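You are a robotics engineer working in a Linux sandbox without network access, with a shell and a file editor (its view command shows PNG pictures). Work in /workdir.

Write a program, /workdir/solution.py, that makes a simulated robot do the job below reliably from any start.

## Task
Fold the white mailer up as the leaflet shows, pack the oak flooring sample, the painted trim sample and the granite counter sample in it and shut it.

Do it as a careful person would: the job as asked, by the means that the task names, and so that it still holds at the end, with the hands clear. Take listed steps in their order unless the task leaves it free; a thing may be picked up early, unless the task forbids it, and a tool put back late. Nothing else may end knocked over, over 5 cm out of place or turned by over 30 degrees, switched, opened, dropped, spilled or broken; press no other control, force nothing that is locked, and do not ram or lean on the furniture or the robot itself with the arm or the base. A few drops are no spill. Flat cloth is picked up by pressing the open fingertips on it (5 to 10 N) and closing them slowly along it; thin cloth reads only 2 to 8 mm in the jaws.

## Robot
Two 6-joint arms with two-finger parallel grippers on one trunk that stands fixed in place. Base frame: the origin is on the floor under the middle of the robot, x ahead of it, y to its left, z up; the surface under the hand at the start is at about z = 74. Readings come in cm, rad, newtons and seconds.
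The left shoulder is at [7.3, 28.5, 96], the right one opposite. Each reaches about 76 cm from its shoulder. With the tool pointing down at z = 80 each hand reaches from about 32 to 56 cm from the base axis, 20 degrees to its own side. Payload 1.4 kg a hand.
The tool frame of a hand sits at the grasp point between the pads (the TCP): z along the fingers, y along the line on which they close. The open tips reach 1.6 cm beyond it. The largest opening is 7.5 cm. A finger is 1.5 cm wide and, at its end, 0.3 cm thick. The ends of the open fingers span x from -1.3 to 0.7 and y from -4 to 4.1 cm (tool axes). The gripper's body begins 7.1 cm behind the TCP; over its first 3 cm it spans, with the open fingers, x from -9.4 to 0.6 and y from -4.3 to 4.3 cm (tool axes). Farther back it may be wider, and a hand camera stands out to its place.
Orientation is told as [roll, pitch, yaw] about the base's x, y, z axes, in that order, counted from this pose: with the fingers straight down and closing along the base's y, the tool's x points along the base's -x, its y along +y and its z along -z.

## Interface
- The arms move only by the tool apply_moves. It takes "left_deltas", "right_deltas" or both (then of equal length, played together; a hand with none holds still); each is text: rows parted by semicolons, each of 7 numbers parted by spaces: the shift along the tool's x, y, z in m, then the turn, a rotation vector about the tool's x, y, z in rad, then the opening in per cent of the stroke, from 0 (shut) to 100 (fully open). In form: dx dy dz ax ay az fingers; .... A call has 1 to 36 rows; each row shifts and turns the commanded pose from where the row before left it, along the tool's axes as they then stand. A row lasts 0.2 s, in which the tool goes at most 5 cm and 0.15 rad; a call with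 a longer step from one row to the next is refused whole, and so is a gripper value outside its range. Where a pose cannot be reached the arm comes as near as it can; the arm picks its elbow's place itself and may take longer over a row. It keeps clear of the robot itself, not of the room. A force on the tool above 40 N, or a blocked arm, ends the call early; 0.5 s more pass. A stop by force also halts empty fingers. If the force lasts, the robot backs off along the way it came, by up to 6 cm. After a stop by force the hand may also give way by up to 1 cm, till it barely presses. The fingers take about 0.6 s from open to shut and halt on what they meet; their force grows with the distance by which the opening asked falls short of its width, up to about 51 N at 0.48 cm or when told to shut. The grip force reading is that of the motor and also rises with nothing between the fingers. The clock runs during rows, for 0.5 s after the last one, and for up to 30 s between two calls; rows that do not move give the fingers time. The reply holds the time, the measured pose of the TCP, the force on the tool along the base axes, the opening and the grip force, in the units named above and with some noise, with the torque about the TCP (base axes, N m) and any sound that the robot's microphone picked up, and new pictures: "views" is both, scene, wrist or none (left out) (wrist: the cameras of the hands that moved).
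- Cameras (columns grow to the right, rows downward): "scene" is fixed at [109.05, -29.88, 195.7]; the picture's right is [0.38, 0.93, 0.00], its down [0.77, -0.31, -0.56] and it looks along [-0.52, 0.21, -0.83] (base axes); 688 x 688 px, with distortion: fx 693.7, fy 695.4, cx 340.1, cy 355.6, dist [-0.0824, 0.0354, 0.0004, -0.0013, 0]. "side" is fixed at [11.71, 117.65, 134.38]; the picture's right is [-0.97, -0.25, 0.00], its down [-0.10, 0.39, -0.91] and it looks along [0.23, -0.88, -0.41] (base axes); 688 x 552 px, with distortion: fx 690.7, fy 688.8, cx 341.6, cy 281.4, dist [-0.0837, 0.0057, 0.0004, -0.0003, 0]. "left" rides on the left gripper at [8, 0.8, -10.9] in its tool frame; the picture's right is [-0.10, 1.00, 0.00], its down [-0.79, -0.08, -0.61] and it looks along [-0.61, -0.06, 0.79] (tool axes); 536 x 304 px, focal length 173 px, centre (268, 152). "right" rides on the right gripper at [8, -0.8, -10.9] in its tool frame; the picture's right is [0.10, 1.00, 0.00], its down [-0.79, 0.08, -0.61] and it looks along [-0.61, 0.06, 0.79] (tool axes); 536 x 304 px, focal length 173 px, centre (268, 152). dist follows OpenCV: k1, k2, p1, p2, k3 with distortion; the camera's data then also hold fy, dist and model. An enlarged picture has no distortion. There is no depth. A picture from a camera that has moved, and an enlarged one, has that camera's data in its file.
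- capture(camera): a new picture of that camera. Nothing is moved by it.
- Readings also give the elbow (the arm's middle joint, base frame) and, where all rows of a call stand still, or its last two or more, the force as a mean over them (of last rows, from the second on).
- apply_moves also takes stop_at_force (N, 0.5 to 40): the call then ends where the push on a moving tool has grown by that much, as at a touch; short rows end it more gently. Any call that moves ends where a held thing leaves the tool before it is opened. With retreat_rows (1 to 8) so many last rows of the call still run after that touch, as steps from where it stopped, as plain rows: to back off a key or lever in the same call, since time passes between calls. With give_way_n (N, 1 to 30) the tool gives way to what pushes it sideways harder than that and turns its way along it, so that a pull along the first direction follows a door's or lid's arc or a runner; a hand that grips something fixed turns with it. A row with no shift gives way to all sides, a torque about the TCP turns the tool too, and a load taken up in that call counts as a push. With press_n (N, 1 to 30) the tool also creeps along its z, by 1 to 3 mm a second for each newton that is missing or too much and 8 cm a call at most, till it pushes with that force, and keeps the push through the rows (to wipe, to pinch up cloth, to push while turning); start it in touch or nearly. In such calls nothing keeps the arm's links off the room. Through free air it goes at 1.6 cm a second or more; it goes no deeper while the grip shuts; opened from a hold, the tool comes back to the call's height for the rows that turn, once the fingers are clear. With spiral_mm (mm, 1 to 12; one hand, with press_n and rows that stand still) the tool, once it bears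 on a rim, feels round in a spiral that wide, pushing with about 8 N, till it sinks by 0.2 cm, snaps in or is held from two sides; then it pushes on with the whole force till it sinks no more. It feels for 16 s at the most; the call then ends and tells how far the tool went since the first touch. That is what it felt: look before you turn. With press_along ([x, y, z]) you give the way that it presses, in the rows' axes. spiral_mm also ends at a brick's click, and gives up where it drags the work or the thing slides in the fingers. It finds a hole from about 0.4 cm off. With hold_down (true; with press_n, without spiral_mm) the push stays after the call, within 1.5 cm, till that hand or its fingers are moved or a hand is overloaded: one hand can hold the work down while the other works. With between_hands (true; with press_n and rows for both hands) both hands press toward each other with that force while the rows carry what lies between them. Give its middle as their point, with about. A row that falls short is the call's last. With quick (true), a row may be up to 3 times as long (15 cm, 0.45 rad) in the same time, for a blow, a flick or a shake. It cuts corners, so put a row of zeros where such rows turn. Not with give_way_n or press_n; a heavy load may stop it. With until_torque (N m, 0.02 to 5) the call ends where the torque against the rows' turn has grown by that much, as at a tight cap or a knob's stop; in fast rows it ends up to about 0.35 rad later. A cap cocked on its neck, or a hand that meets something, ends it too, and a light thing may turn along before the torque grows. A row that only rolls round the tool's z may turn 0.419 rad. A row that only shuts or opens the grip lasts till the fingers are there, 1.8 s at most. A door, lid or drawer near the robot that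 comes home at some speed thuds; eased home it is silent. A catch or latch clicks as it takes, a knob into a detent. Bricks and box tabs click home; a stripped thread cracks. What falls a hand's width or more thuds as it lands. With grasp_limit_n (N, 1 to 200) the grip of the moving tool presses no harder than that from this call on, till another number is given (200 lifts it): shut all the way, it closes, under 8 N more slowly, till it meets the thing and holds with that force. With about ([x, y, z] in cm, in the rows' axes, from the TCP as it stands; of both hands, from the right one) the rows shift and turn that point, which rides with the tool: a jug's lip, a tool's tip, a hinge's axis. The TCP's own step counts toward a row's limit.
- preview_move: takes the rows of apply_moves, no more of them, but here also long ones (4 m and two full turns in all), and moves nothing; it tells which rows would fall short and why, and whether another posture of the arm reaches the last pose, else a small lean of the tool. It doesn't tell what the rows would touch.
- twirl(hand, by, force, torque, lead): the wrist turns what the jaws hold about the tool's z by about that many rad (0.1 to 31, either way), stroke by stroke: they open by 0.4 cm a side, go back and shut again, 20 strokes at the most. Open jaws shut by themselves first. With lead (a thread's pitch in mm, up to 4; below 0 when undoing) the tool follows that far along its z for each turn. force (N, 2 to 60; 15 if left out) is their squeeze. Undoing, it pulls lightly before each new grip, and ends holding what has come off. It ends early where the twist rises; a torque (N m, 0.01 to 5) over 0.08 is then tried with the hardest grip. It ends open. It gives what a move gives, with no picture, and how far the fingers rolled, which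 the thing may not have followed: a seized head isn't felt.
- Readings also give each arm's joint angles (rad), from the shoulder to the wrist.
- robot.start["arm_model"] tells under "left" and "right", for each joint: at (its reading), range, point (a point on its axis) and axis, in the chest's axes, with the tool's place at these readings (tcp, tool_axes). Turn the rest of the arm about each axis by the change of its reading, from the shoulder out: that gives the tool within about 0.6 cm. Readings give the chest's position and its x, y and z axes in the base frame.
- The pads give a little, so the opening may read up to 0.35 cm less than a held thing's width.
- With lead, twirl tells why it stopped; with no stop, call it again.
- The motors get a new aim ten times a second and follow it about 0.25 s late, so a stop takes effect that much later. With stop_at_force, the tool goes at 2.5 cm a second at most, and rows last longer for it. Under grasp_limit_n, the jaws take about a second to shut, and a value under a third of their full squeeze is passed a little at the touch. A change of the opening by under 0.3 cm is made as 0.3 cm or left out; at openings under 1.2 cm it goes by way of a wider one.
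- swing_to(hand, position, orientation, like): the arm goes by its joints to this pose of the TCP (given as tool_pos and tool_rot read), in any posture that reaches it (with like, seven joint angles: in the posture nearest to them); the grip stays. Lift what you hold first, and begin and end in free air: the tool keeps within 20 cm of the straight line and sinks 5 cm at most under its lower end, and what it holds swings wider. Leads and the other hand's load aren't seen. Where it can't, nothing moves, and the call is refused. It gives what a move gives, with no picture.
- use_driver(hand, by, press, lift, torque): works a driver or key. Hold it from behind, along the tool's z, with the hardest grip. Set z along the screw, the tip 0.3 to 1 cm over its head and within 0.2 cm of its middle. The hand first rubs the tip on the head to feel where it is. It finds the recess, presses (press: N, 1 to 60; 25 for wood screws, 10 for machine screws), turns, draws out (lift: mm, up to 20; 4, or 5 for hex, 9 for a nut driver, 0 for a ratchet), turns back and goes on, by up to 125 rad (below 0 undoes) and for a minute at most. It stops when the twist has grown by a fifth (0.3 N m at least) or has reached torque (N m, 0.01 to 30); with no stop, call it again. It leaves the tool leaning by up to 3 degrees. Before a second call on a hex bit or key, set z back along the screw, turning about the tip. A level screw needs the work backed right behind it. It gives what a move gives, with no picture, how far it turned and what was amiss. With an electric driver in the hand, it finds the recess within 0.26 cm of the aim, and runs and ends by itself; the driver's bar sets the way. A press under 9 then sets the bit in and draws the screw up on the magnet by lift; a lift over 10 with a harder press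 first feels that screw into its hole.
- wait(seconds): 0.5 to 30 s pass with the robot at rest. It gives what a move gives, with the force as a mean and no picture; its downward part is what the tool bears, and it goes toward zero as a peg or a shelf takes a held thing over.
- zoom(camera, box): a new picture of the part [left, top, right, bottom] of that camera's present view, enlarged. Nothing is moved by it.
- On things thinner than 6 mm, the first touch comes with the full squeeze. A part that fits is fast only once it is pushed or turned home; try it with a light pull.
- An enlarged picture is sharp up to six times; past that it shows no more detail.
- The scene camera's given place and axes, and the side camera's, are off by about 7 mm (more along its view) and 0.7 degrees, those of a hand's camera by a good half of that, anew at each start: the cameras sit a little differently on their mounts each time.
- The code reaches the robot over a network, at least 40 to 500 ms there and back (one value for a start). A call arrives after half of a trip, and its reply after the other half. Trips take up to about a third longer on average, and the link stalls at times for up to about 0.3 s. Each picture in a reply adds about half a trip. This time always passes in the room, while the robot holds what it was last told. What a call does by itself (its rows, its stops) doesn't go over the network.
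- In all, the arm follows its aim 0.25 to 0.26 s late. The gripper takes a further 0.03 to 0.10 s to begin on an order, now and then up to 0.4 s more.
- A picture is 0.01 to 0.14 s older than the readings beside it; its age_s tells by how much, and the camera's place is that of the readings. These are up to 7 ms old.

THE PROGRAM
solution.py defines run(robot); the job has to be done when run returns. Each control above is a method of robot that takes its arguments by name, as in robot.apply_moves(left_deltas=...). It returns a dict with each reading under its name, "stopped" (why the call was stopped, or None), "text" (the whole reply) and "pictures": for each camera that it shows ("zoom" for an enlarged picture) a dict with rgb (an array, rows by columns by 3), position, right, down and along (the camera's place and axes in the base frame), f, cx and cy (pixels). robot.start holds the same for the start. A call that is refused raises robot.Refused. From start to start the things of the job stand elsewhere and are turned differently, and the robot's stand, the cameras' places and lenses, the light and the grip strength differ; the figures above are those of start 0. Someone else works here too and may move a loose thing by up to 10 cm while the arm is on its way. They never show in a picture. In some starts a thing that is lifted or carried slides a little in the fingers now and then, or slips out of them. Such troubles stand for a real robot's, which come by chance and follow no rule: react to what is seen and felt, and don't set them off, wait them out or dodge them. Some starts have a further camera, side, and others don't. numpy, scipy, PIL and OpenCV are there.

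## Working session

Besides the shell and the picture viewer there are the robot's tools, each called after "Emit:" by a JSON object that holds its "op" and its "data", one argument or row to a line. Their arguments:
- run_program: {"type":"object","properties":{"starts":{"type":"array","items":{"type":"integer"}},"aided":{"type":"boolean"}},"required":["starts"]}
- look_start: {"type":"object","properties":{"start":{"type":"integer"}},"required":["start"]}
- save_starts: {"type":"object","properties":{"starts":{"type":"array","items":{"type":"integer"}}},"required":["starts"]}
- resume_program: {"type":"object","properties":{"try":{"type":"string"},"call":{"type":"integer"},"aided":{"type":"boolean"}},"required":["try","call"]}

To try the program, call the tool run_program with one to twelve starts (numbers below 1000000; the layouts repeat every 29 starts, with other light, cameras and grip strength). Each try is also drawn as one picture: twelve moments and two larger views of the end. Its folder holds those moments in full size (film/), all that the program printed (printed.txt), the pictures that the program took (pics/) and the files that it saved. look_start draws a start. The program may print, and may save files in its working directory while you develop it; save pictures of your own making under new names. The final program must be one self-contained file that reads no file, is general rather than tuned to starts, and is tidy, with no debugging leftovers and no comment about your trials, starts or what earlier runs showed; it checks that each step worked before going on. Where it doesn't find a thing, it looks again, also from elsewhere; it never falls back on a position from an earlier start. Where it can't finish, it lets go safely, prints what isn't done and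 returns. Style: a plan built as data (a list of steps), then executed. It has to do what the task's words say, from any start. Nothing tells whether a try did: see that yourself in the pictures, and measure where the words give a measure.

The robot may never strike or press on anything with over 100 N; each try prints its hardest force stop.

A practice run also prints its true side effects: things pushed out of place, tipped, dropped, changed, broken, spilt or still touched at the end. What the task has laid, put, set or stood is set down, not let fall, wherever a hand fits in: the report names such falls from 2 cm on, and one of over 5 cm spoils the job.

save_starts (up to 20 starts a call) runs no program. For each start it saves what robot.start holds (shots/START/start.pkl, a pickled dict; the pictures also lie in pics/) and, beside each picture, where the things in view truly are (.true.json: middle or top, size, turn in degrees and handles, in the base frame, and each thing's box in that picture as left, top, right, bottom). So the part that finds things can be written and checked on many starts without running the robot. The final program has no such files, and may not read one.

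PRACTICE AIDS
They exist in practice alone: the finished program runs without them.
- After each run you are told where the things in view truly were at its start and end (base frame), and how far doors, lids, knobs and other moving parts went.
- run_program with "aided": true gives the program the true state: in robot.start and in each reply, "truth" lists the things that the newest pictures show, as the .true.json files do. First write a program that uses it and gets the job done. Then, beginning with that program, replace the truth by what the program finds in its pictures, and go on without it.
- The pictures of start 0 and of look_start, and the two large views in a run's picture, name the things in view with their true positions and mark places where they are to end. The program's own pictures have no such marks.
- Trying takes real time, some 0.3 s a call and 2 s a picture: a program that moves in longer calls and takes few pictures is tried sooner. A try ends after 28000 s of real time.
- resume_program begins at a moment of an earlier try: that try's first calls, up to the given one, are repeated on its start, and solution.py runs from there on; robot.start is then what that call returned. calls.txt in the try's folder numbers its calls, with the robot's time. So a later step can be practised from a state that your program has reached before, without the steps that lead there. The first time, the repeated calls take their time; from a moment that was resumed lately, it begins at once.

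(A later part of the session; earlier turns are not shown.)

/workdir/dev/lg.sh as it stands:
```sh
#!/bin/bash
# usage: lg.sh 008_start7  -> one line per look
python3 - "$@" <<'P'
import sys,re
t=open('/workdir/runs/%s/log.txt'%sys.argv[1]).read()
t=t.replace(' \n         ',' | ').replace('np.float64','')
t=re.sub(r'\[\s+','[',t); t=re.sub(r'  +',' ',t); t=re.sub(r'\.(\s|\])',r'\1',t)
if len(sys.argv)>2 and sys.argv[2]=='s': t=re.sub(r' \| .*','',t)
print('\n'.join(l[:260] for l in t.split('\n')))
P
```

```bash
cd /workdir/dev; cat src/10_model.py src/20_arm.py src/30_truth.py
```

```text
"""Folds the white mailer, packs the three samples in it and shuts it.

Lengths are in cm, forces in N. The mailer's frame has its origin on the table under the middle
of its floor, X toward the lid and Y to the left. Moves are written for the left side and
mirrored for the right one.
"""
import re
from collections import namedtuple

import cv2
import numpy as np
from scipy.spatial.transform import Rotation

X, Y, Z = np.eye(3)
LEFT, RIGHT = 1, -1
SIDES = (LEFT, RIGHT)
NAME = {LEFT: "left", RIGHT: "right"}
TABLE = 74.0
CARD = 0.3


class Trouble(Exception):
    """A step did not come out as it should."""


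def vec(*parts):
    return np.array(parts, float)


def unit(v):
    return v / np.linalg.norm(v)


def cos(degrees):
    return np.cos(np.radians(degrees))


def sin(degrees):
    return np.sin(np.radians(degrees))


def cross(a, b):
    return np.array([a[1] * b[2] - a[2] * b[1], a[2] * b[0] - a[0] * b[2], a[0] * b[1] - a[1] * b[0]])


def rotation(vector):
    return cv2.Rodrigues(np.asarray(vector, float))[0]


def rotvec(matrix):
    return Rotation.from_matrix(matrix).as_rotvec()


def about(axis, degrees):
    return rotation(np.radians(degrees) * axis)


def wrapped(degrees, period=360):
    return (degrees + period / 2) % period - period / 2


# ---------------------------------------------------------------- the blank

Panel = namedtuple("Panel", "parent hinge axis outline")


def cut_blank():
    """The flat blank's panels, parents first; a positive angle about `axis` folds a panel up."""
    def both_halves(half):
        return half + [(x, -y) for x, y in half[::-1]]

    panels = {
        "floor": (None, (0, 0), Z, both_halves([(-5.4, 9.33), (5.4, 9.33)])),
        "front wall": ("floor", (-5.4, 0), Y, both_halves([(-5.4, 9), (-12.46, 9)])),
        "back wall": ("floor", (5.4, 0), -Y, both_halves([(5.4, 9), (12.46, 9)])),
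        "lid": ("back wall", (12.46, 0), -Y, both_halves([(12.46, 8.2), (22.85, 8.2)])),
        "tuck": ("lid", (22.85, 0), -Y,
                 both_halves([(22.85, 7.65), (27.5, 7.65), (28.45, 7.4), (29.15, 6.7), (29.4, 5.75)])),
    }
    ear = [(5.75, 9), (12.2, 9), (12.15, 11.5), (10.7, 13.85), (6.1, 13.85), (5.75, 13.5)]
    wing = [(12.85, 8.2), (22.3, 8.2), (20.2, 14.25), (17.3, 14.2), (15.5, 13), (14, 11.5), (13, 9.5)]
    for side in SIDES:
        own = NAME[side] + " "
        for name, parent, outline in (
                ("front ear", "front wall", [(-x, y) for x, y in ear]),
                ("back ear", "back wall", ear),
                ("outer wall", "floor", [(-5.55, 9.33), (5.55, 9.33), (5.55, 16.43), (-5.55, 16.43)]),
                ("wall top", own + "outer wall", [(-5.2, 16.43), (5.2, 16.43), (5.2, 17.11), (-5.2, 17.11)]),
                ("inner wall", own + "wall top", [(-5.15, 17.11), (5.15, 17.11), (4.85, 23.8), (-4.85, 23.8)]),
                ("wing", "lid", wing)):
            panels[own + name] = (parent, (0, side * outline[0][1]), side * X, [(x, side * y) for x, y in outline])
    return {name: Panel(parent, vec(*hinge, CARD / 2), axis, np.array([(x, y, CARD / 2) for x, y in outline]))
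            for name, (parent, hinge, axis, outline) in panels.items()}


PANELS = cut_blank()
CREASES = [name for name in PANELS if name != "floor"]


def panel_frames(angles):
    """Each panel's rotation and shift from its flat place, given the creases' angles in degrees."""
    frames = {"floor": (np.eye(3), np.zeros(3))}
    for name in CREASES:
        panel = PANELS[name]
        turn, (parent_turn, parent_shift) = about(panel.axis, angles[name]), frames[panel.parent]
        frames[name] = (parent_turn @ turn, parent_turn @ (panel.hinge - turn @ panel.hinge) + parent_shift)
    return frames


# ---------------------------------------------------------------- the arms

DOWN = np.diag([-1.0, 1.0, -1.0])
FINGERTIP = vec(0, 0, 1.6)
FULL_GAP = 7.5

Key = namedtuple("Key", "position turn gap push pace")
Key.__doc__ = "A TCP pose with the jaws' gap, the force that the fingertips exert and the cm per row on the way there."


class Arm:
    """Kinematics and joint springs of one arm, and what it was last told."""

    UPPER, FORE, KINK, WRIST, TOOL = 26.4, 25.224, 0.2402, 7.41, vec(4.43, 0, 16.61)
    LOW = vec(-2.58, -1.535, 0.035, -1.535, -1.535, -2.059)
    HIGH = vec(2.58, 2.059, 3.054, 1.535, 1.535, 2.059)
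    STIFFNESS = vec(7000, 6900, 6300, 1570, 1280, 1120)
    FRICTION = vec(30, 70, 65, 14, 12, 7)

    def __init__(self, side, reply):
        self.side, self.name, self.base = side, NAME[side], vec(6, 30 * side, 96)
        self.offset = np.zeros(6)
        self.trim = np.zeros(6)
        self.lead = np.zeros(6)
        self.read(reply)
        self.take_over(self.gap)
        if np.linalg.norm(rotvec(self.told[1] @ DOWN)) < 0.04:
            self.told = (self.told[0], DOWN)

    def read(self, reply):
        self.reading = (np.array(reply[self.name + "_tool_pos"], float),
                        Rotation.from_euler("xyz", reply[self.name + "_tool_rot"]).as_matrix() @ DOWN)
        self.joints = self.solve(*self.reading)[0]
        self.gap = reply[self.name + "_gripper_width"]
        self.force = np.array(reply[self.name + "_force"], float)

    def take_over(self, gap):
        """Goes on from where the arm stands."""
        self.told = self.reading
        self.key = Key(*self.pose(), gap, np.zeros(3), 3)
        self.aim = self.joints + self.offset

    def fall_back(self, before, after, lack):
        """Goes on from a row that ended so many cm short."""
        (position, turn), self.key, self.aim = after
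        step = position - before[0][0]
        self.told = (position - step * min(1, lack / (np.linalg.norm(step) + 1e-9)), turn)

    def pose(self):
        return self.chain(self.joints + self.offset)[:2]

    def chain(self, q):
        """The TCP's position and turn, and a point on each joint's axis with that axis."""
        out = vec(np.cos(q[0]), np.sin(q[0]), 0)
        across = vec(-out[1], out[0], 0)

        def ray(angle):
            return np.sin(angle) * out + np.cos(angle) * Z

        shoulder = self.base + 2 * out
        elbow = shoulder + self.UPPER * ray(q[1])
        pitch = elbow + self.FORE * ray(q[1] + q[2] - self.KINK)
        link, yaw_axis = ray(q[1:4].sum()), ray(q[1:4].sum() + np.pi / 2)
        wrist = pitch + self.WRIST * link
        z = np.cos(q[4]) * link + np.sin(q[4]) * cross(yaw_axis, link)
        x = np.cos(q[5]) * yaw_axis + np.sin(q[5]) * cross(z, yaw_axis)
        turn = np.column_stack([x, cross(z, x), z])
        return (wrist + turn @ self.TOOL, turn, np.array([self.base, shoulder, elbow, pitch, wrist, wrist]),
                np.array([Z, across, across, across, yaw_axis, z]))

    def solve(self, position, turn):
        """The joint angles of a pose, and by how many rad they keep off the nearest limit."""
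        wrist, z = position - turn @ self.TOOL - self.base, turn[:, 2]
        swing = np.arctan2(wrist[1], wrist[0])
        out = vec(np.cos(swing), np.sin(swing), 0)
        yaw = -np.arcsin(np.clip(z @ vec(-out[1], out[0], 0), -1, 1))
        dip = np.arctan2(z @ out, z[2]) % (2 * np.pi)
        yaw_axis = np.cos(dip) * out - np.sin(dip) * Z
        roll = np.arctan2(turn[:, 0] @ cross(z, yaw_axis), turn[:, 0] @ yaw_axis)
        far, high = wrist @ out - 2 - self.WRIST * np.sin(dip), wrist[2] - self.WRIST * np.cos(dip)
        span = np.hypot(far, high)
        bend = np.arccos(np.clip((span ** 2 - self.UPPER ** 2 - self.FORE ** 2) / (2 * self.UPPER * self.FORE), -1, 1))
        lift = np.arctan2(far, high) - np.arctan2(self.FORE * np.sin(bend), self.UPPER + self.FORE * np.cos(bend))
        q = vec(swing, lift, bend + self.KINK, dip - lift - bend - self.KINK, yaw, roll)
        return q, min((q - self.LOW).min(), (self.HIGH - q).min(), (self.UPPER + self.FORE - span) / 10)

    def torques(self, q, push):
        position, turn, points, axes = self.chain(q)
        return np.cross(axes, position + turn @ FINGERTIP - points) @ push

    def row(self, key):
        """The row that brings the true hand to the key, allowing for soft joints and their friction."""
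        q, margin = self.solve(key.position, key.turn)
        if margin < 0 and not getattr(self, 'warned', 0): self.warned = 1; log('      IK', self.name, np.round(q, 2), '%.2f' % margin)
        slack = self.FRICTION / self.STIFFNESS
        self.lead = np.clip(self.lead + q - self.aim, -slack, slack)
        order = q - self.offset + self.trim + self.lead + self.torques(q, key.push) / self.STIFFNESS
        position, turn = self.chain(np.clip(order, self.LOW + 0.01, self.HIGH - 0.01))[:2]
        shift, spin = self.told[1].T @ (position - self.told[0]), rotvec(self.told[1].T @ turn)
        shift, spin = (np.round(v * min(1, most / (np.linalg.norm(v) + 1e-9)), 5)
                       for v, most in ((shift / 100, 0.049), (spin, 0.148)))
        self.told = (self.told[0] + self.told[1] @ shift * 100, self.told[1] @ rotation(spin))
        self.key, self.aim = key, q
        return " ".join("%.5f" % v for v in (*shift, *spin)) + " %.1f" % min(100, 100 * key.gap / FULL_GAP)

    def between(self, keys):
        """One key for each row on straight lines through the keys."""
        rows, last = [], self.key
        for key in keys:
            spin = rotvec(last.turn.T @ key.turn)
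            count = int(max(1, *np.ceil([np.linalg.norm(key.position - last.position) / key.pace - 1e-6,
                                         np.linalg.norm(spin) / 0.13, np.linalg.norm(key.push - last.push) / 6,
                                         abs(key.gap - last.gap) / 2.6])))
            for share in np.arange(1, count + 1) / count:
                position, gap, push = (a + (b - a) * share for a, b in (
                    (last.position, key.position), (last.gap, key.gap), (last.push, key.push)))
                rows.append(Key(position, last.turn @ rotation(spin * share), gap, push, key.pace))
            last = key
        return rows

    def swing(self, start, end):
        """Keys from one pose to another by the joints."""
        a, b = self.solve(start.position, start.turn)[0], self.solve(end.position, end.turn)[0]
        coarse = [self.chain(q)[:2] for q in np.linspace(a, b, 9)]
        count = int(1 + 8 * max(max(np.linalg.norm(p - q) / 4.2, np.linalg.norm(rotvec(r.T @ s)) / 0.125)
                                for (p, r), (q, s) in zip(coarse, coarse[1:])))
        return [Key(*self.chain(a + (b - a) * share)[:2], start.gap + (end.gap - start.gap) * share, end.push, 4.5)
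                for share in np.arange(1, count + 1) / count]


class Rig:
    """Plays keys on the two arms."""

    def __init__(self, robot):
        self.robot, self.reply = robot, robot.start
        self.arms = {side: Arm(side, robot.start) for side in SIDES}

    def take(self, reply):
        self.reply = reply
        for arm in self.arms.values():
            arm.read(reply)
        return reply

    def move(self, paths, **options):
        """Plays a list of keys on each of the given sides, together."""
        rows = {side: self.arms[side].between(keys) for side, keys in paths.items()}
        count = max(map(len, rows.values()))
        rows = {side: keys + keys[-1:] * (count - len(keys)) for side, keys in rows.items()}
        for first in range(0, count, 36):
            deltas, trail = {}, {}
            for side, keys in rows.items():
                arm = self.arms[side]
                trail[side], texts = [(arm.told, arm.key, arm.aim)], []
                for key in keys[first:first + 36]:
                    texts.append(arm.row(key))
                    trail[side].append((arm.told, arm.key, arm.aim))
                deltas[NAME[side] + "_deltas"] = ";".join(texts)
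            reply = self.take(self.robot.apply_moves(**deltas, **options))
            if reply["stopped"]:
                for side in rows:
                    self.arms[side].take_over(self.arms[side].key.gap)
                raise Trouble(reply["stopped"])
            short = re.findall(r"(left|right) hand out of reach.*?row (\d+).*?short by ([\d.]+) cm", reply["text"])
            if short:
                row = min(int(number) for _, number, _ in short)
                for side in rows:
                    lack = sum(float(cm) for name, _, cm in short if name == NAME[side])
                    self.arms[side].fall_back(trail[side][row - 1], trail[side][row], lack)
                raise Trouble("the %s hand fell short" % short[0][0])

    def settle(self, side):
        """In free air, takes up what the arm lacks to its key."""
        arm = self.arms[side]
        arm.trim = np.clip(arm.trim + 0.8 * (arm.aim - arm.joints - arm.offset), -0.05, 0.05)

    def wait(self, seconds):
        self.take(self.robot.wait(seconds=seconds))


import os
SHOOT=('outer half','inner down','flap gripped','front creased','front folded','wall held','slid','rocked','straddled','right off','front ear','released','ear lifted','ear folded','inner lifted','over ear','left off','back held','outer up','clamped','side let go','gripped','over box','packed','lid held','tuck folded','lid let go','wings let go','by lid','end')
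class Eyes:
    """Stand-in for vision: reads the truth."""
    def __init__(self, rig):
        self.rig=rig; self.angle={n:0. for n in CREASES}; self.place=np.zeros(3); self.n=0; self.shown={}; self.samples={}; self.note(rig.reply)
    def note(self,r):
        for t in r.get('truth') or []:
            n=t['name']
            if n=='white mailer': self.tilt=t.get('tilt') or 0; h=wrapped(t['yaw']+90); self.place=vec(*(np.array(t['centre'][:2])-(5.4 if self.angle['back wall']>5 else -5.4)*(1-cos(self.tilt))*vec(cos(h),sin(h))),h)
            elif 'now' in t and n.startswith('white mailer'): self.angle[n[13:].replace('lid wing','wing').replace('tuck flap','tuck')]=t['now']
            elif 'sample' in n: self.samples[n]=t
    def look(self,tag='',at=(0,0,4),rad=24):
        R=self.rig.robot
        if hasattr(R,'snap'): self.note(self.rig.take(R.wait(.3))); R.snap(tag)
        else:
            name='side' if 'side' in R.start['pictures'] else 'scene'; cam=R.start['pictures'][name]
            P=vec(*self.place[:2],TABLE)+about(Z,self.place[2])@vec(*at)-cam['position']; u,v=vec(P@cam['right'],P@cam['down'])/(P@cam['along'])*cam['f']+[cam['cx'],cam['cy']]; r=rad*cam['f']/np.linalg.norm(P); H,W=cam['rgb'].shape[:2]
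            if tag in SHOOT:
                for c in ('left','right'): self.note(R.capture(camera=c))
            if tag in ('back held','side let go','wings let go','end'): self.note(R.capture(camera='scene'))
            o=R.zoom(camera=name,box=[int(max(0,u-r)),int(max(0,v-r*H/W)),int(min(W,u+r)),int(min(H,v+r*H/W))]); self.note(o)
            im=o['pictures']['zoom']['rgb'][...,::-1].copy(); cv2.putText(im,'%d %s'%(self.n,tag),(3,22),0,.8,(0,255,255),2); cv2.imwrite('s%02d.png'%self.n,im); self.n+=1
        if tag not in os.environ.get("QUIET","").split(","): log('%d %-12s t%.0f'%(self.n-1,tag,self.rig.reply['t']),np.round(self.place,1),'tilt %.0f'%self.tilt,' '.join('%s=%.0f'%(''.join(w[0] for w in n.split()) if ' ' in n else n,a) for n,a in self.angle.items() if abs(a-self.shown.get(n,0))>1.5 and not self.shown.update({n:a})),*([] if hasattr(R,'snap') else ['\n        ']+['%s tip %s gap %.2f F %s'%(NAME[s][0],np.round(about(Z,-self.place[2])@(a.pose()[0]+a.pose()[1]@FINGERTIP-vec(*self.place[:2],TABLE)),1),a.gap,np.round(a.force)) for s,a in self.rig.arms.items()]))
```

```bash
cd /workdir/dev; cat src/40_hands.py exp/head.py
```

```text
# ---------------------------------------------------------------- moves in the mailer's frame

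def tool(heading=0, lean=0, bank=0):
    """A turn of the left tool: about the vertical, then fingers forward, then fingers toward its right."""
    return about(Z, heading) @ about(Y, -lean) @ about(X, -bank) @ DOWN


def sided(side, name):
    return NAME[side] + " " + name


class Hands:
    """The moves that the steps are made of."""

    def __init__(self, rig, eyes):
        self.rig, self.eyes = rig, eyes

    def frame(self, side, place=None):
        """The matrix and origin that take the mailer's frame, mirrored for the right side, to the base."""
        x, y, heading = self.eyes.place if place is None else place
        return about(Z, heading) @ np.diag([1, side, 1]), vec(x, y, TABLE)

    def key(self, side, at, turn, gap=0, finger=0, push=(0, 0, 0), pace=3, place=None):
        """The key with the fingertips' middle (or the pad of finger +1 or -1) at a point."""
        axes, origin = self.frame(side, place)
        position = origin + axes @ (vec(*at) - turn @ (FINGERTIP + finger * gap / 2 * Y))
        return Key(position, axes @ turn @ np.diag([1, side, 1]), gap, axes @ vec(*push), pace)

    def tip(self, side, finger=0):
        """Where the fingertips have got to."""
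        arm, (axes, origin) = self.rig.arms[side], self.frame(side)
        position, turn = arm.pose()
        return axes.T @ (position + turn @ (FINGERTIP + side * finger * arm.gap / 2 * Y) - origin)

    def move(self, side, *keys, **options):
        self.rig.move({side: keys}, **options)

    def route(self, side, key, height=9):
        """Keys that go up to the height, swing over and come down to the key."""
        arm = self.rig.arms[side]
        start, end = (k._replace(position=vec(*k.position[:2], max(k.position[2], TABLE + height + 1.6)),
                                 push=np.zeros(3), pace=4) for k in (arm.key, key))
        return [arm.key._replace(push=np.zeros(3))] * 2 * bool(arm.key.push.any()) + [start] + arm.swing(start, end) + [key]

    def reach(self, keys, height=9):
        """Brings the hands to keys in free air."""
        paths = {side: self.route(side, key, height) for side, key in keys.items()}
        if len(paths) == 2:
            shifts = [key.position[1] - self.rig.arms[side].key.position[1] for side, key in keys.items()]
            behind = RIGHT if sum(shifts) > 0 else LEFT
            paths[behind] = [self.rig.arms[behind].key] * int(min(6, abs(sum(shifts)) / 4)) + paths[behind]
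        self.rig.move(paths)
        for side in keys:
            self.rig.settle(side)

    def rest_key(self, side):
        return self.key(side, (-4, 25, 13), tool(-30, 15), FULL_GAP)

    def rest(self, *sides):
        self.reach({side: self.rest_key(side) for side in sides})

    def let_go(self, side, gap, away):
        """Eases off where the hand stands, opens it and takes it away."""
        arm = self.rig.arms[side]
        key = Key(*arm.pose(), arm.key.gap, np.zeros(3), 3)
        self.move(side, key, key._replace(gap=gap), key._replace(gap=gap),
                  key._replace(gap=gap, position=key.position + self.frame(side)[0] @ away))

    @staticmethod
    def moved(key, start, end):
        """The key as it lies once the mailer has gone from one place to another."""
        turn = about(Z, end[2] - start[2])
        return key._replace(position=vec(*end[:2], 0) + turn @ (key.position - vec(*start[:2], 0)), turn=turn @ key.turn)

    def carry(self, sides, place):
        """Takes the mailer to a place with the hands that grip it."""
        start = self.eyes.place
        self.rig.move({side: [self.moved(self.rig.arms[side].key, start, on)._replace(push=-3 * Z, pace=1.2)
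                              for on in np.linspace(start, place, 5)[1:]] for side in sides})
        self.eyes.look('carried')

    def press_keys(self, side, at, turn, force):
        """The keys above a point of the flat card, on it and pressing on it."""
        return (self.key(side, (*at, 2.5), turn), self.key(side, (*at, 0), turn, pace=1.3),
                self.key(side, (*at, CARD), turn, push=-force * Z))

    def floor_hold(self, side):
        return self.press_keys(side, (4, 6), tool(-10, 5, 15), 20)

    def arrive(self, side, key, hold, height=9):
        """Brings one hand to a key in free air, and the other down on the blank unless it is there already."""
        held = self.rig.arms[-side].key
        if held.push.any() and np.linalg.norm(held.position - hold[-1].position) < 1.2:
            self.reach({side: key}, height)
        else:
            self.reach({side: key, -side: hold[0]}, height)
            self.move(-side, *hold[1:])

    def lift_edge(self, side, hinge, width, bank, top):
        """Presses a pad against a side flap's edge and swings it up, while the other hand holds the blank.

        A short first stroke leaves the edge a little off the table, where the pad gets a sure purchase on it.
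        """
        def key(at, **more):
            return self.key(side, at, tool(0, 0, bank), 5.5, 1, **more)

        def preload():
            return [key(edge, push=-share * press * Y - 3.5 * Z, pace=0.8) for share in (0, 0.5, 1)]

        def swung(angle, load=1):
            ray, onward = vec(0, cos(angle), sin(angle)), vec(0, -sin(angle), cos(angle))
            push = np.interp(angle, (0, 10), (-1, 1.5)) * onward - np.interp(angle, (20, 60), (press, 3)) * ray
            return key(edge - width * Y + np.interp(angle, (70, 105), (width, width - 1)) * ray, push=load * push, pace=5)

        edge, press = vec(*hinge, 0) + width * Y, 7.5
        self.arrive(side, key(edge + 1.4 * Y + 2.6 * Z), self.floor_hold(-side))
        self.move(side, key(edge + 1.4 * Y - 0.2 * Z, pace=1.4), key(edge + 1.4 * Y, push=-3 * Z), *preload())
        log('      pre', np.round(self.tip(side, 1) - edge, 2), 'F', (self.frame(side)[0].T @ self.rig.arms[side].force).round(0))
        edge = self.tip(side, 1) - max(0, (self.tip(side, 1) - edge)[1] - 0.3) * Y
        self.move(side, *map(swung, (0, 5, 10, 16, 22)), swung(22, 0), key(edge + Y + Z), key(edge + Y), key(edge + Y, push=-3 * Z),
                  *preload(), *map(swung, (0, 7, 16, *np.linspace(32, top, 5), top, top, top)), swung(top, 0),
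                  key(edge - width * Y + vec(0, 1.5, 14), pace=2))

    def crease(self, side, hinge, flat, normal, radius, turn, start, end, dwell, force, overlap=0):
        """Keys that push a flap round its hinge with the shut fingers, keep it there and let it come back.

        While the flap is too low for the tips to get under it, its edge lies `overlap` up the fingers.
        """
        def key(angle, push, pace=1.4):
            ray, onward = cos(angle) * flat + sin(angle) * normal, cos(angle) * normal - sin(angle) * flat
            at = hinge + radius * ray - 0.6 * onward
            if overlap and turn[:, 2] @ onward < 0:
                at = at + overlap * (ray + turn[:, 2])
            return self.key(side, at, turn, push=push * onward, pace=pace)

        keys = [key(angle, force) for angle in np.linspace(start, end, 2 + int((end - start) / 20))]
        return keys + keys[-1:] * round(dwell / 0.2) + [key(end - 20, 0), key(end - 40, 0)]




import pickle, traceback
np.set_printoptions(suppress=True, precision=2, linewidth=200)
def log(*a):
    open('log.txt', 'a').write(' '.join(str(x) for x in a) + '\n')
STARTS = {0:(31.9,-15.1),1:(27.4,-9.0),2:(28.7,-6.6),3:(29.7,3.5),4:(31.4,-7.4),5:(41.1,-4.9),6:(46.6,-1.5),7:(36.2,-7.3),8:(27.7,2.4),9:(42.3,-3.1),10:(38.4,-13.7),11:(42.4,-3.4),12:(43.0,-4.9),13:(39.1,-1.0),14:(41.3,10.7),15:(27.5,-10.3),16:(44.5,0.8),17:(42.9,-3.2),18:(44.2,-13.9),19:(36.2,-24.5),20:(46.0,8.7),21:(42.6,-1.4),22:(42.2,9.3),23:(42.8,-4.4),24:(41.0,3.7),25:(39.4,3.9),26:(38.7,8.5),27:(33.1,4.4),28:(34.7,-6.1)}
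def which(place): return min(STARTS, key=lambda s: np.hypot(*(vec(*STARTS[s]) - place[:2])))
class Tap:
    """Records every call."""
    def __init__(s, robot): s.r = robot; s.start = robot.start; s.Refused = robot.Refused; s.n = 0; s.rec = []; s.keep('start', {}, robot.start)
    def keep(s, name, kw, r):
        s.rec.append((name, kw, {k: v for k, v in r.items() if k != 'pictures'}, {c: {**p, 'rgb': cv2.imencode('.png', p['rgb'])[1]} for c, p in r.get('pictures', {}).items() if c != 'zoom'}))
    def dump(s): pickle.dump(s.rec, open('rec.pkl', 'wb'))
    def __getattr__(s, name):
        if name == 'snap': raise AttributeError(name)
        f = getattr(s.r, name)
        def call(**kw):
            r = f(**kw); s.n += 1; s.keep(name, kw, r)
            extra = [l for l in r['text'].split('\n') if not l.startswith(('t:', 'left_', 'right_', 'chest', 'truth')) and 'pics/' not in l and 'joints allow' not in l and l.strip()]
            if extra and name not in ('zoom', 'capture'): log('   call', s.n, '|'.join(extra)[:230])
            return r
        return call
HOLDING = ('crease_front_wall', 'carry', 'rock_back', 'take_front_wall', 'fold_front_wall', 'hold_front_wall', 'fold_front_ear', 'raise_back_wall', 'roll_side', 'clamp_side', 'push_front_wall', 'leave_front_wall', 'raise_side', 'seat_side', 'release_back_ear', 'fold_wing', 'release_lid', 'pack')
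states = {}
def play(J, steps):
    troubles = 0
    for step in steps:
        check = step[-1] if callable(step[-1]) else None
        name, *a = step[:-1] if check else step
        if name == 'slide_to' and check(): continue
        for attempt in range(6 if name.startswith('lift') else 3):
            log('==', name, a, 'call', J.rig.robot.n)
            states[J.rig.robot.n] = ({s: {**m.__dict__, 'key': tuple(m.key)} for s, m in J.rig.arms.items()}, J.eyes.place.copy(), dict(J.eyes.angle), dict(J.eyes.samples))
            pickle.dump(states, open('states.pkl', 'wb'))
            try: getattr(J, name)(*a, *([attempt] if name.startswith('lift') else []))
            except Trouble as e:
                log('TROUBLE', e)
                for s in SIDES: log('   ', NAME[s], J.tip(s), J.rig.arms[s].force, J.rig.arms[s].joints)
                J.eyes.look('TROUBLE'); J.rig.robot.dump()
                if str(e) != 'out of reach':
                    troubles += 1
                    if troubles > 5 or name in HOLDING: return
                    try:
                        for s in SIDES: J.let_go(s, 3, 8 * Z + 3 * Y)
                    except Trouble as e: return log('TROUBLE again', e)
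                    if not check and attempt < 1: continue
            except Exception: log(traceback.format_exc()); J.rig.robot.dump(); return
            J.rig.robot.dump()
            if not check or check(): break
        else:
            if name != 'slide_to': return log('GAVE UP')
    return True
```

```bash
cd /workdir/dev; cat src/50_steps.py
```

```text
# ---------------------------------------------------------------- the steps

HANDLE = 56
BANKS = (11, 8, 14, 11, 6, 17)


class Job(Hands):
    locked = {}

    def slide_to(self, place):
        """Drags the blank by a fingertip on each side wall."""
        turn, at, start = tool(-65, 10, 0), (0, 13), self.eyes.place.copy()
        places = np.linspace(start, place, 2 + int(np.linalg.norm((place - start) * [1, 1, 0.25]) / 1.2))
        paths = {}
        for side in SIDES:
            keys = [self.key(side, (*at, CARD), turn, push=-8 * Z, pace=2, place=p) for p in places]
            pull = unit(keys[-1].position - keys[0].position + 1e-6)
            paths[side] = [*self.press_keys(side, at, turn, 8), *(k._replace(push=k.push + 6 * pull) for k in keys[1:]),
                           keys[-1]._replace(push=keys[-1].push + 7 * pull),
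                           *[self.key(side, (*at, CARD), turn, place=place)] * 2, self.key(side, (*at, 4), turn, place=place)]
        self.reach({side: keys[0] for side, keys in paths.items()})
        self.rig.move({side: keys[1:] for side, keys in paths.items()})
        self.eyes.look('slid')

    def lift_back_ear(self, side, attempt=0):
        self.lift_edge(side, (8.4 - 0.5 * (attempt % 3), 9), 4.85, BANKS[attempt], 90)
        self.eyes.look('ear lifted')

    def fold_back_ear(self, side):
        turn, hinge = tool(0, 12, 25), vec(8.4, 9, 0.15)
        self.arrive(side, self.key(side, hinge + (0, 6, 6), turn), self.floor_hold(-side), 7)
        self.move(side, self.key(side, hinge + (0, 6, 1), turn, pace=2),
                  *self.crease(side, hinge, Y, Z, 3.6, turn, 30, 172, 1.6, 2, 1.2), self.key(side, hinge + (0, 0, 8), turn))
        self.eyes.look('ear folded')

    def inner_rise(self, side):
        return sum(self.eyes.angle[sided(side, name)] for name in ("outer wall", "wall top", "inner wall"))

    def lift_inner_wall(self, side, attempt=0):
        self.lift_edge(side, (0, 16.9), 6.9, BANKS[attempt], 90)
        self.eyes.look('inner lifted')

    def flap_key(self, side, angle, along, gap, pitch=0, slide=0, **more):
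        """The key with the jaws on an inner wall that stands at an angle, with the floor tipped about its front crease."""
        tip, hinge = about(Y, -pitch), vec(-5.4, 0, 0.15)
        at = vec(2, 16.9 + along * cos(angle), 0.4 + along * sin(angle))
        return self.key(side, hinge + tip @ (at - hinge) + slide * X, tip @ tool(0, 0, 90 - angle), gap, **more)

    def take_inner_wall(self, side):
        def by_edge(beyond, **more):
            return self.key(side, edge - beyond * turn[:, 2], turn, 4.5, **more)

        rise, turn = max(self.inner_rise(side), 33), tool(0, 0, 90 - HANDLE)
        edge = vec(2, 16.9 + 6.9 * cos(rise), 0.3 + 6.9 * sin(rise))
        self.arrive(side, by_edge(3), self.floor_hold(-side), 11)
        self.move(side, by_edge(-1.6, pace=1.6), self.flap_key(side, HANDLE, 3.2, 4.5, pace=1),
                  *[self.flap_key(side, HANDLE, 2.4, 0)] * 3, self.flap_key(side, HANDLE, 2.4, 0, push=-2 * Z), grasp_limit_n=60)
        self.eyes.look('flap gripped')
        if self.rig.arms[side].gap < 0.12:
            raise Trouble("the flap is not in the jaws")

    def crease_front_wall(self, side):
        """Tips the floor forward by a side flap, so that the table bends the front wall."""
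        top, slide = 72, 44 - (self.eyes.place[0] - 5.4)
        keys = [self.flap_key(side, HANDLE, 2.4, 0, pitch, min(slide, 3 * sin(2 * pitch) + 33 * (1 - cos(pitch))), push=-3 * Z, pace=1.8)
                for pitch in np.linspace(0, top, 13)]
        ending = [self.flap_key(side, 42, along, gap, 0, 0.7) for along, gap in ((2.4, 0), (2.4, 3), (2.4, 3), (9.5, 3))]
        self.rest(-side)
        self.move(side, *keys, *keys[-1:] * 5)
        self.eyes.look('tipped')
        self.move(side, *keys[::-1], *ending)
        self.eyes.look('front creased')

    def fold_front_wall(self, side):
        """Bends the front wall well past upright with the near finger's pad, so that it stays standing."""
        def key(angle, shift=(0, 0, 0), force=3, **more):
            ray, onward = vec(-cos(angle), 0, sin(angle)), vec(sin(angle), 0, cos(angle))
            at = vec(-5.4, 5, 0.15) + (7.06 * ray - 2 * Z if angle < 90 else 5.06 * ray) - 0.15 * onward + shift
            return self.key(side, at, tool(-90, 30), np.interp(angle, (45, 110), (7, 3.2)), -1,
                            push=force * (onward - np.interp(angle, (40, 70), (1, 0)) * ray), **{"pace": 1.4, **more})

        start = max(self.eyes.angle["front wall"], 27)
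        self.arrive(side, key(start, (-1.3, 0, 6), 0, pace=3), self.press_keys(-side, (4.2, 4), tool(-10, 5, 24), 21), 10)
        self.move(side, key(start, (-1.3, 0, 0), 0, pace=2), key(start, force=0),
                  *(key(angle) for angle in np.linspace(start, 155, 8)), *[key(155)] * 25)
        self.eyes.look('front over')
        self.move(side, key(130, force=0), key(100, force=0), self.wall_key(side, 5.4, 5, pace=1.5))
        self.eyes.look('front folded')

    def take_back_ear(self, side, goal):
        """Grips a back ear and gives the keys that take the back wall to an angle by it."""
        def key(angle, gap, back=0, **more):
            turn = tool(0, 5 + angle - wall)
            along, out = 4.2, 2.3
            at = vec(5.4 + along * cos(angle) - out * sin(angle), 9, 0.15 + along * sin(angle) + out * cos(angle))
            return self.key(side, at - back * turn[:, 2], turn, gap, **more)

        wall = self.eyes.angle["back wall"]
        self.reach({side: key(wall, 4, 5)})
        self.eyes.look('over ear')
        wall = self.eyes.angle["back wall"]
        self.move(side, key(wall, 4, 4), key(wall, 4, pace=1.5), key(wall, 0), key(wall, 0), grasp_limit_n=60)
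        return [key(angle, 0, push=-(3 + angle / 20) * Z, pace=1) for angle in np.linspace(wall, goal, 2 + int((goal - wall) / 7))]

    def wall_key(self, side, height, gap, **more):
        """The key with the jaws over the upright front wall's top edge."""
        return self.key(side, (-5.4, 5.3, height), tool(-90, 41), gap, **more)

    def hold_front_wall(self, side):
        if np.linalg.norm(self.rig.arms[side].key.position - self.wall_key(side, 5.4, 5).position) > 1.5:
            self.reach({side: self.wall_key(side, 10, 5)})
        self.move(side, self.wall_key(side, 5.4, 5, pace=2), *[self.wall_key(side, 5.4, 0)] * 2,
                  self.wall_key(side, 5.4, 0, push=-7 * Z), grasp_limit_n=40)
        self.eyes.look('wall held')

    def release_front_wall(self, side):
        self.let_go(side, 3, 6 * Z + 3 * Y)
        self.eyes.look('released')

    def fold_front_ear(self, side):
        turn, hinge = tool(-90, 46, 8), vec(-5.7, 9, 4.2)
        self.reach({side: self.key(side, hinge + (-2.5, 3.4, 6), turn)})
        self.move(side, self.key(side, hinge + (-2.5, 3.4, 0), turn, pace=2),
                  *self.crease(side, hinge, Y, X, 3.4, turn, 0, 160, 2.0, 1.5), self.key(side, hinge + (3, 3, 6), turn))
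        self.eyes.look('front ear')

    def raise_back_wall(self):
        self.move(LEFT, *self.take_back_ear(LEFT, 48))
        self.eyes.look('back half')
        self.release_front_wall(RIGHT)
        stroke = self.take_back_ear(RIGHT, 90)
        self.eyes.look('both')
        before = self.eyes.place.copy()
        self.carry(SIDES, vec(38, 0.7 * before[1], 0))
        stroke = [self.moved(key, before, self.eyes.place) for key in stroke]
        self.let_go(LEFT, 4, 6 * Z - 3 * X)
        self.move(LEFT, self.scoop_key(LEFT, 24, 12, 10, 48, pace=4))
        self.eyes.look('left off')
        self.move(RIGHT, *stroke)
        self.eyes.look('back held')

    def scoop_key(self, side, y, z, lean, bank, gap=0, **more):
        """The key with the inner finger's tip at a point of the side's cross-section."""
        return self.key(side, (0.8, y, z), about(X, -bank) @ tool(0, lean), gap, -1, **{"pace": 1.2, **more})

    def raise_side(self, side):
        """Lifts the outer wall by the foot of the inner one, gets under it and pushes it upright."""
        def by_foot(angle):
            ray = vec(0, cos(angle), sin(angle))
            return self.scoop_key(side, *(vec(0, 9.33, 0.15) + 8.1 * ray)[1:], 10, 48, push=-3 * ray)

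        edge = 16.9 + 6.9 * cos(max(25, self.inner_rise(side)))
        self.reach({side: self.scoop_key(side, edge + 2.5, 3.5, 10, 48)}, 10)
        self.move(side, self.scoop_key(side, edge + 1, 0.9, 10, 48), self.scoop_key(side, 18.6, 0.8, 10, 48),
                  *map(by_foot, (5, 15, 25, 35, 45, 55, 65, 65)), self.scoop_key(side, 17.5, 5.5, 10, 48), self.scoop_key(side, 18, 1.6, 10, 48))
        self.eyes.look('outer half')
        self.move(side, *(self.scoop_key(side, *point) for point in (
            (15.2, 1.2, 10, 48), (14.7, 3.7, 16, 56), (13.6, 6.8, 24, 64, 3), (11.8, 10, 34, 64, 6.4), (8.8, 10.9, 42, 58, 7), (6, 10, 42, 50, 6.4))))
        self.eyes.look('outer up')

    def ridge_key(self, side, z, gap, force=0, **more):
        return self.key(side, (1.5, 9, z), tool(0, 42), gap, push=-force * Z, **more)

    def roll_side(self, side):
        self.move(side, *(self.scoop_key(side, y, z, 42, bank, gap) for y, z, bank, gap in (
            (4.8, 8.3, 34, 5.8), (4.4, 6.3, 16, 5.4), (5.2, 4.6, 5, 4.4))))
        self.eyes.look('inner down')
        self.clamp_side(side)

    def clamp_side(self, side):
        self.move(side, self.ridge_key(side, 3.2, 3, pace=1), self.ridge_key(side, 2.9, 1.8, 8), *[self.ridge_key(side, 2.9, 1.7, 10)] * 2, grasp_limit_n=25)
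        self.eyes.look('clamped')

    def push_front_wall(self, side):
        turn, hinge, wall = tool(-90, 40), vec(-5.4, 3, 0.15), self.eyes.angle["front wall"]
        self.reach({side: self.key(side, hinge + (-7.5, 0, 5), turn)}, 10)
        self.move(side, *self.crease(side, hinge, -X, Z, 5, turn, wall - 10, 93, 0.4, 3)[:-2])
        self.eyes.look('front up')

    def leave_front_wall(self, side):
        self.move(side, self.key(side, (-9, 3, 5), tool(-90, 40)), self.key(side, (-9, 6, 11), tool(-90, 40)))
        self.eyes.look('front left')

    def seat_side(self, side):
        for gap, force in ((1.7, 18), (1.3, 14), (0.95, 14), (0.95, 24), (0.5, 14), (1.4, 26), (0, 20)):
            self.move(side, *[self.ridge_key(side, 2.45, gap, force)] * 3)
            heard = 'click' in self.rig.reply['text']
            log('     seat', gap, force, 'grip', self.rig.reply[NAME[side] + '_gripper_force'], heard)
            self.eyes.look('pushed')
            if heard: break
        self.locked[side] = heard or self.eyes.angle[sided(side, "wall top")] > 84
        self.move(side, *[self.ridge_key(side, 2.45, 0.6 if self.locked[side] else 1.5, 15 if self.locked[side] else 6)] * 2)

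    def release_back_ear(self):
        self.let_go(RIGHT, 2, 6 * Z)
        self.eyes.look('ear let go')

    def release_side(self, side):
        self.let_go(side, 3, 8 * Z - 2 * X)
        self.eyes.look('side let go')

    def pack(self, name, layer):
        t = self.eyes.samples[name]; width = t['size'][1]
        side = LEFT if (about(Z, -self.eyes.place[2]) @ (vec(*t['centre']) - vec(*self.eyes.place[:2], 0)))[1] > 0 else RIGHT
        arm = self.rig.arms[side]

        def grip(place, lean, height, gap, **more):
            return self.key(side, (0, 0, 0.35 + 0.55 * sin(lean) + height), tool(-90, lean), gap, place=place, **more)

        def ease(place, lean):
            return min(0.25, *(arm.solve(*grip(place, lean, height, 0)[:2])[1] for height in (0, 5))) - lean / 1000

        place, lean = max(((vec(*t['centre'][:2], t['yaw'] + turn), lean) for turn in (90, -90) for lean in (25, 32, 40)), key=lambda c: ease(*c))
        log('     ', name, side, place, lean, ease(place, lean))
        if ease(place, lean) < 0:
            raise Trouble("out of reach")
        axes, origin = self.frame(side)
        x, y, _ = axes.T @ (vec(*place[:2], 0) - origin)
        over = grip(place, lean, 4, FULL_GAP)
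        self.reach({side: over._replace(position=over.position + max(0, 28 - y) * axes[:, 1] * (x > 0)), -side: self.rest_key(-side)}, 10)
        self.move(side, over)
        self.move(side, grip(place, lean, 0, FULL_GAP, pace=1.3), *[grip(place, lean, 0, 0)] * 3, grasp_limit_n=60)
        self.eyes.look('gripped')
        floor = CARD + 1.6 * layer
        beside = self.key(side, (-1, 23, 11), tool(-90, lean))
        axes, origin = self.frame(side)
        x, y, _ = axes.T @ (vec(*place[:2], 0) - origin)
        wide = grip(place, lean, 5, 0)
        wide = wide._replace(position=wide.position + max(0, 28 - y) * axes[:, 1] * (x > 0))
        self.move(side, grip(place, lean, 3, 0, pace=1.5), wide, *arm.swing(wide, beside), grip(None, lean, 10.5, 0))
        self.eyes.look('over box')
        self.move(side, grip(None, lean, floor + 1, 0, pace=1.8), grip(None, lean, floor, 0, pace=0.6), grip(None, lean, floor, 0, push=-3 * Z))
        self.eyes.look('set down')
        self.move(side, *[grip(None, lean, floor, width + 0.7)] * 4, grip(None, lean, 11, width + 0.7, pace=2), beside._replace(gap=width + 0.7))
        self.eyes.look('packed')

    def on_lid(self, tilt, bend, beyond, y):
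        """A point on the tuck, or for `beyond` below 0 on the lid, with the lid tilted forward from upright."""
        angle = tilt + bend * (beyond > 0)
        hinge = vec(5.4 + 7.06 * cos(self.eyes.angle["back wall"]), y, 7.2)
        return hinge + 10.39 * vec(-sin(tilt), 0, cos(tilt)) + beyond * vec(-sin(angle), 0, cos(angle))

    def lid_tilt(self):
        return self.eyes.angle["back wall"] + self.eyes.angle["lid"] - 90

    def fold_tuck(self):
        def clamp(tilt, y, gap, **more):
            return self.key(RIGHT, self.on_lid(tilt, 0, -3.2, y), about(Y, -tilt) @ tool(-89, 73), gap, **more)

        def key(bend, radius=4.4, y=5, **more):
            return self.key(LEFT, self.on_lid(0, bend, radius, y), tool(-78, 72), **{"pace": 1.4, **more})

        tilt = self.lid_tilt()
        behind = tilt * 3.4 + self.eyes.angle["tuck"] - 40
        self.reach({LEFT: key(behind, 5, 13, pace=3), RIGHT: clamp(tilt, 16, 5)}, 18)
        self.move(RIGHT, clamp(tilt, 6.8, 5, pace=2), *[clamp(tilt, 6.8, 0)] * 3, clamp(0, 6.8, 0, push=-5 * Z), grasp_limit_n=40)
        self.eyes.look('lid held')
        self.move(LEFT, key(behind, 5, pace=2), *(key(bend) for bend in (*range(-10, 140, 20), *[140] * 5)))
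        self.eyes.look('tuck over')
        self.move(LEFT, key(110), key(80), key(60, 6, 13, pace=3), self.wing_key(LEFT, -15, 10, 1))
        self.eyes.look('tuck folded')

    def release_lid(self):
        self.let_go(RIGHT, 3, 9 * Y + 3 * Z)
        self.move(RIGHT, self.wing_key(RIGHT, -15, 10, 1))
        self.eyes.look('lid let go')

    def wing_key(self, side, angle, radius, gap, **more):
        """The key with the jaws' front finger at an angle round a wing's hinge."""
        turn = tool(np.interp(angle, (60, 140), (-78, -89)), 70)
        return self.key(side, (5.4 - radius * sin(angle), 8.2 + radius * cos(angle), 12.2), turn, gap, -1, **more)

    def fold_wing(self, side):
        self.move(side, self.wing_key(side, -15, 8, 1), self.wing_key(side, -20, 4.2, 1),
                  *(self.wing_key(side, angle, radius, gap, pace=1.2) for angle, radius, gap in (
                      (10, 4.2, 0), (35, 4.2, 2), (60, 4.2, 5), (85, 4, 6), (110, 3.6, 6), (130, 3.4, 5))))
        self.eyes.look('wing swept')
        self.move(side, self.wing_key(side, 160, 3, 2.4, pace=1), *[self.wing_key(side, 174, 3, 0)] * 3, grasp_limit_n=15)
        self.eyes.look('wing pinched')

    def release_wings(self):
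        self.rig.wait(2)
        self.rig.move({side: [self.wing_key(side, 130, 3.4, 5, pace=1.5), self.wing_key(side, 90, 4, 6), self.wing_key(side, 30, 9, 6)] for side in SIDES})
        self.eyes.look('wings let go')

    def shut_lid(self):
        def straddle(tilt, bend, y=5.3, slack=0, down=3.3, **more):
            ends = self.on_lid(tilt, bend, -3.3, y), self.on_lid(tilt, bend, down, y)
            fingers, span = tool(-78, 70)[:, 2], ends[0] - ends[1]
            span = span - Y * (span @ fingers) / fingers[1]
            turn = np.column_stack([cross(unit(span), fingers), unit(span), fingers])
            gap = min(FULL_GAP, np.linalg.norm(span) + 0.35 + slack)
            return self.key(LEFT, sum(ends) / 2 - (0.55 + slack / 2) * turn[:, 0], turn, gap, **more)

        def press(tilt, roll, lean, gap=FULL_GAP, **more):
            turn = tool(-78, lean) @ about(Z, roll)
            return self.key(LEFT, self.on_lid(tilt, 0, -3.3, 5.3) + 0.15 * Z - 0.55 * turn[:, 0], turn, gap, 1, **more)

        tilt, bend = self.lid_tilt(), self.eyes.angle["tuck"]
        self.rig.move({LEFT: [straddle(tilt, bend, 13, 2)], RIGHT: [self.wing_key(RIGHT, 30, 14, 6)]})
        self.rig.settle(LEFT)
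        self.eyes.look('by lid')
        self.move(LEFT, straddle(tilt, bend, slack=2, pace=2), straddle(tilt, bend),
                  *(straddle(t, max(b, bend), pace=1.2) for t, b in ((12, 85), (24, 100), (36, 112), (47, 118))))
        self.eyes.look('lid 47')
        self.move(LEFT, *(straddle(t, b, down=d, pace=0.8) for t, b, d in ((55, 120, 3.3), (63, 118, 3), (70, 110, 2.2))))
        self.eyes.look('lid 63')
        self.move(LEFT, press(74, 10, 66, 5.5, pace=0.8), press(82, -5, 58, pace=0.8), press(90, -10, 45, pace=0.8),
                  *[press(90, -10, 45, push=-7 * Z)] * 8)
        self.eyes.look('lid down')
        self.move(LEFT, press(90, -10, 45), self.key(LEFT, (-3, 8, 14), tool(-78, 45), FULL_GAP, pace=1.5))
        self.eyes.look('lid let go')
        self.rig.wait(3)
        self.eyes.look('end')
```

Emit:
{"op": "resume_program", "data": {
  "try": "023_start25",
  "call": 114,
  "aided": true
}}

```text
start 25: the program ran to its end; ended at 185 s after 2 calls; force stops 0; side effects: sample box right back ear is still touched; picture: runs/024_start25/film.png
truly, at the start (base frame, cm): white mailer middle [39.4, 3.9, 74.1], turned -99.0 degrees; oak flooring sample middle [41.2, 39.4, 74.8], turned 143.0 degrees; white mailer inside top [39.8, 3.9, 74.3], turned -99.0 degrees; painted trim sample middle [52.7, -32.2, 74.8], turned 8.0 degrees; granite counter sample middle [55.7, -18.2, 74.8], turned 105.0 degrees; white mailer left front ear middle [32.4, 16.5, 74.1], turned to -0.0 degrees (shut 90.0, open 0.0); white mailer front wall middle [30.6, 5.2, 74.1], turned to 0.0 degrees (shut 90.0, open 0.0); white mailer left outer wall middle [41.3, 16.7, 74.1], turned to -0.0 degrees (shut 90.0, open 0.0); white mailer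 left wall top middle [41.9, 20.5, 74.1], turned to 0.0 degrees (shut 90.0, open 0.0); white mailer left inner wall middle [42.5, 24.3, 74.1], turned to 0.0 degrees (shut 90.0, open 0.0); white mailer right front ear middle [29.0, -6.0, 74.1], turned to -0.0 degrees (shut 90.0, open 0.0); white mailer left back ear middle [49.8, 13.9, 74.1], turned to 0.0 degrees (shut 90.0, open 0.0); white mailer back wall middle [48.3, 2.6, 74.1], turned to -0.0 degrees (shut 90.0, open 0.0); white mailer right outer wall middle [37.5, -8.8, 74.1], turned to -0.0 degrees (shut 90.0, open 0.0); white mailer right wall top middle [36.9, -12.7, 74.1], turned to 0.0 degrees (shut 90.0, open 0.0); white mailer right back ear middle [46.4, -8.7, 74.1], turned to 0.0 degrees (shut 90.0, open 0.0)
truly, at the end (base frame, cm): white mailer middle [37.7, 1.4, 74.3], turned -91.0 degrees; oak flooring sample middle [41.2, 39.4, 74.8], turned 143.0 degrees; white mailer inside top [38.1, 1.4, 74.4], turned -91.0 degrees; painted trim sample middle [52.7, -32.2, 74.8], turned 8.0 degrees; granite counter sample middle [55.7, -18.2, 74.8], turned 105.0 degrees; white mailer right back ear middle [40.4, -7.7, 77.6], turned to 89.7 degrees (shut 90.0, open 0.0); white mailer left wall top middle [38.1, 17.5, 77.4], turned to 11.8 degrees (shut 90.0, open 0.0); white mailer left inner wall middle [38.1, 18.6, 81.0], turned to 40.5 degrees (shut 90.0, open 0.0); white mailer right front ear middle [33.7, -8.4, 77.9], turned to 70.1 degrees (shut 90.0, open 0.0); white mailer right outer wall middle [37.4, -11.5, 74.1], turned to 0.7 degrees (shut 90.0, open 0.0); white mailer left outer wall middle [38.0, 14.0, 75.8], turned to 22.8 degrees (shut 90.0, open 0.0); white mailer right lid wing middle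 [42.8, -9.7, 86.4], turned to 0.0 degrees (shut 90.0, open 0.0); white mailer right wall top middle [37.3, -15.4, 74.2], turned to 9.2 degrees (shut 90.0, open 0.0); white mailer back wall middle [43.1, 1.2, 77.8], turned to 90.1 degrees (shut 90.0, open 0.0); white mailer left back ear middle [40.9, 10.3, 77.8], turned to 88.4 degrees (shut 90.0, open 0.0); white mailer right inner wall middle [37.2, -18.1, 76.8], turned to 37.4 degrees (shut 90.0, open 0.0)
truly, parts that move: white mailer left front ear turns from 90 (shut) to 0 (open) degrees: -0 at the start, -8.1 to 91.4 on the way, 91.3 at the end; white mailer front wall turns from 90 (shut) to 0 (open) degrees: 0 at the start, 0 to 139 on the way, 80.7 at the end; white mailer left outer wall turns from 90 (shut) to 0 (open) degrees: -0 at the start, -0.1 to 22.8 on the way, 22.8 at the end; white mailer left wall top turns from 90 (shut) to 0 (open) degrees: 0 at the start, 0 to 11.8 on the way, 11.8 at the end; white mailer left inner wall turns from 90 (shut) to 0 (open) degrees: 0 at the start, 0 to 40.5 on the way, 40.5 at the end; white mailer right front ear turns from 90 (shut) to 0 (open) degrees: -0 at the start, -8.1 to 88.5 on the way, 70.1 at the end; white mailer left back ear turns from 90 (shut) to 0 (open) degrees: 0 at the start, 0 to 90.8 on the way, 88.4 at the end; white mailer back wall turns from 90 (shut) to 0 (open) degrees: -0 at the start, -0.3 to 90.1 on the way, 90.1 at the end
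```

```bash
cd /workdir/dev; ./lg.sh 024_start25; ls /workdir/runs/024_start25; tail -5 /workdir/runs/024_start25/calls.txt
```

```text
== raise_side [1] call 0
Traceback (most recent call last):
 File "solution.py", line 803, in play
 try: getattr(J, name)(*a, *([attempt] if name.startswith('lift') else []))
 ~~~~~~~~~~~~~~~~^^^^^^^^^^^^^^^^^^^^^^^^^^^^^^^^^^^^^^^^^^^^^^^^^^^^^
 File "solution.py", line 609, in raise_side
 self.eyes.look('outer half')
 ~~~~~~~~~~~~~~^^^^^^^^^^^^^^
 File "solution.py", line 305, in look
 name='side' if 'side' in R.start['pictures'] else 'scene'; cam=R.start['pictures'][name]
 ~~~~~~~~~~~~~~~~~~~^^^^^^
KeyError: 'scene'


calls.txt
film
film.png
log.txt
pics
printed.txt
rec.pkl
solution.py
states.pkl
112 175.8 s capture
113 176.0 s capture
114 176.2 s zoom
115 178.5 s apply_moves
116 185.3 s apply_moves
```

```bash
cd /workdir/dev; cat resume.py; cut -c1-300 exp/state.py | head -20
```

```text
"""resume.py RUN CALL: writes exp/state.py with the program's own state at that call"""
import sys,pickle,base64,numpy as np
S=pickle.load(open('/workdir/runs/%s/states.pkl'%sys.argv[1],'rb')); print(sorted(S))
open('/workdir/dev/exp/state.py','w').write('import base64\nSTATE = pickle.loads(base64.b64decode(%r))\n'%base64.b64encode(pickle.dumps(S[int(sys.argv[2])]))+'''def restore(J):
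    for s, a in STATE[0].items(): J.rig.arms[s].__dict__.update({**a, 'key': Key(*a['key'])})
    J.eyes.place = STATE[1]; J.eyes.angle.update(STATE[2]); J.eyes.samples.update(STATE[3])
''')
import base64
STATE = pickle.loads(base64.b64decode(b'gASVRA0AAAAAAAAofZQoSwF9lCiMBHNpZGWUSwGMBG5hbWWUjARsZWZ0lIwEYmFzZZSMFm51bXB5Ll9jb3JlLm11bHRpYXJyYXmUjAxfcmVjb25zdHJ1Y3SUk5SMBW51bXB5lIwHbmRhcnJheZSTlEsAhZRDAWKUh5RSlChLAUsDhZRoCYwFZHR5cGWUk5SMAmY4lImIh5RSlChLA4wBPJROTk5K/////0r/////SwB0lGKJQxgAAAAAAAAYQAAAAAAA
def restore(J):
    for s, a in STATE[0].items(): J.rig.arms[s].__dict__.update({**a, 'key': Key(*a['key'])})
    J.eyes.place = STATE[1]; J.eyes.angle.update(STATE[2]); J.eyes.samples.update(STATE[3])
```

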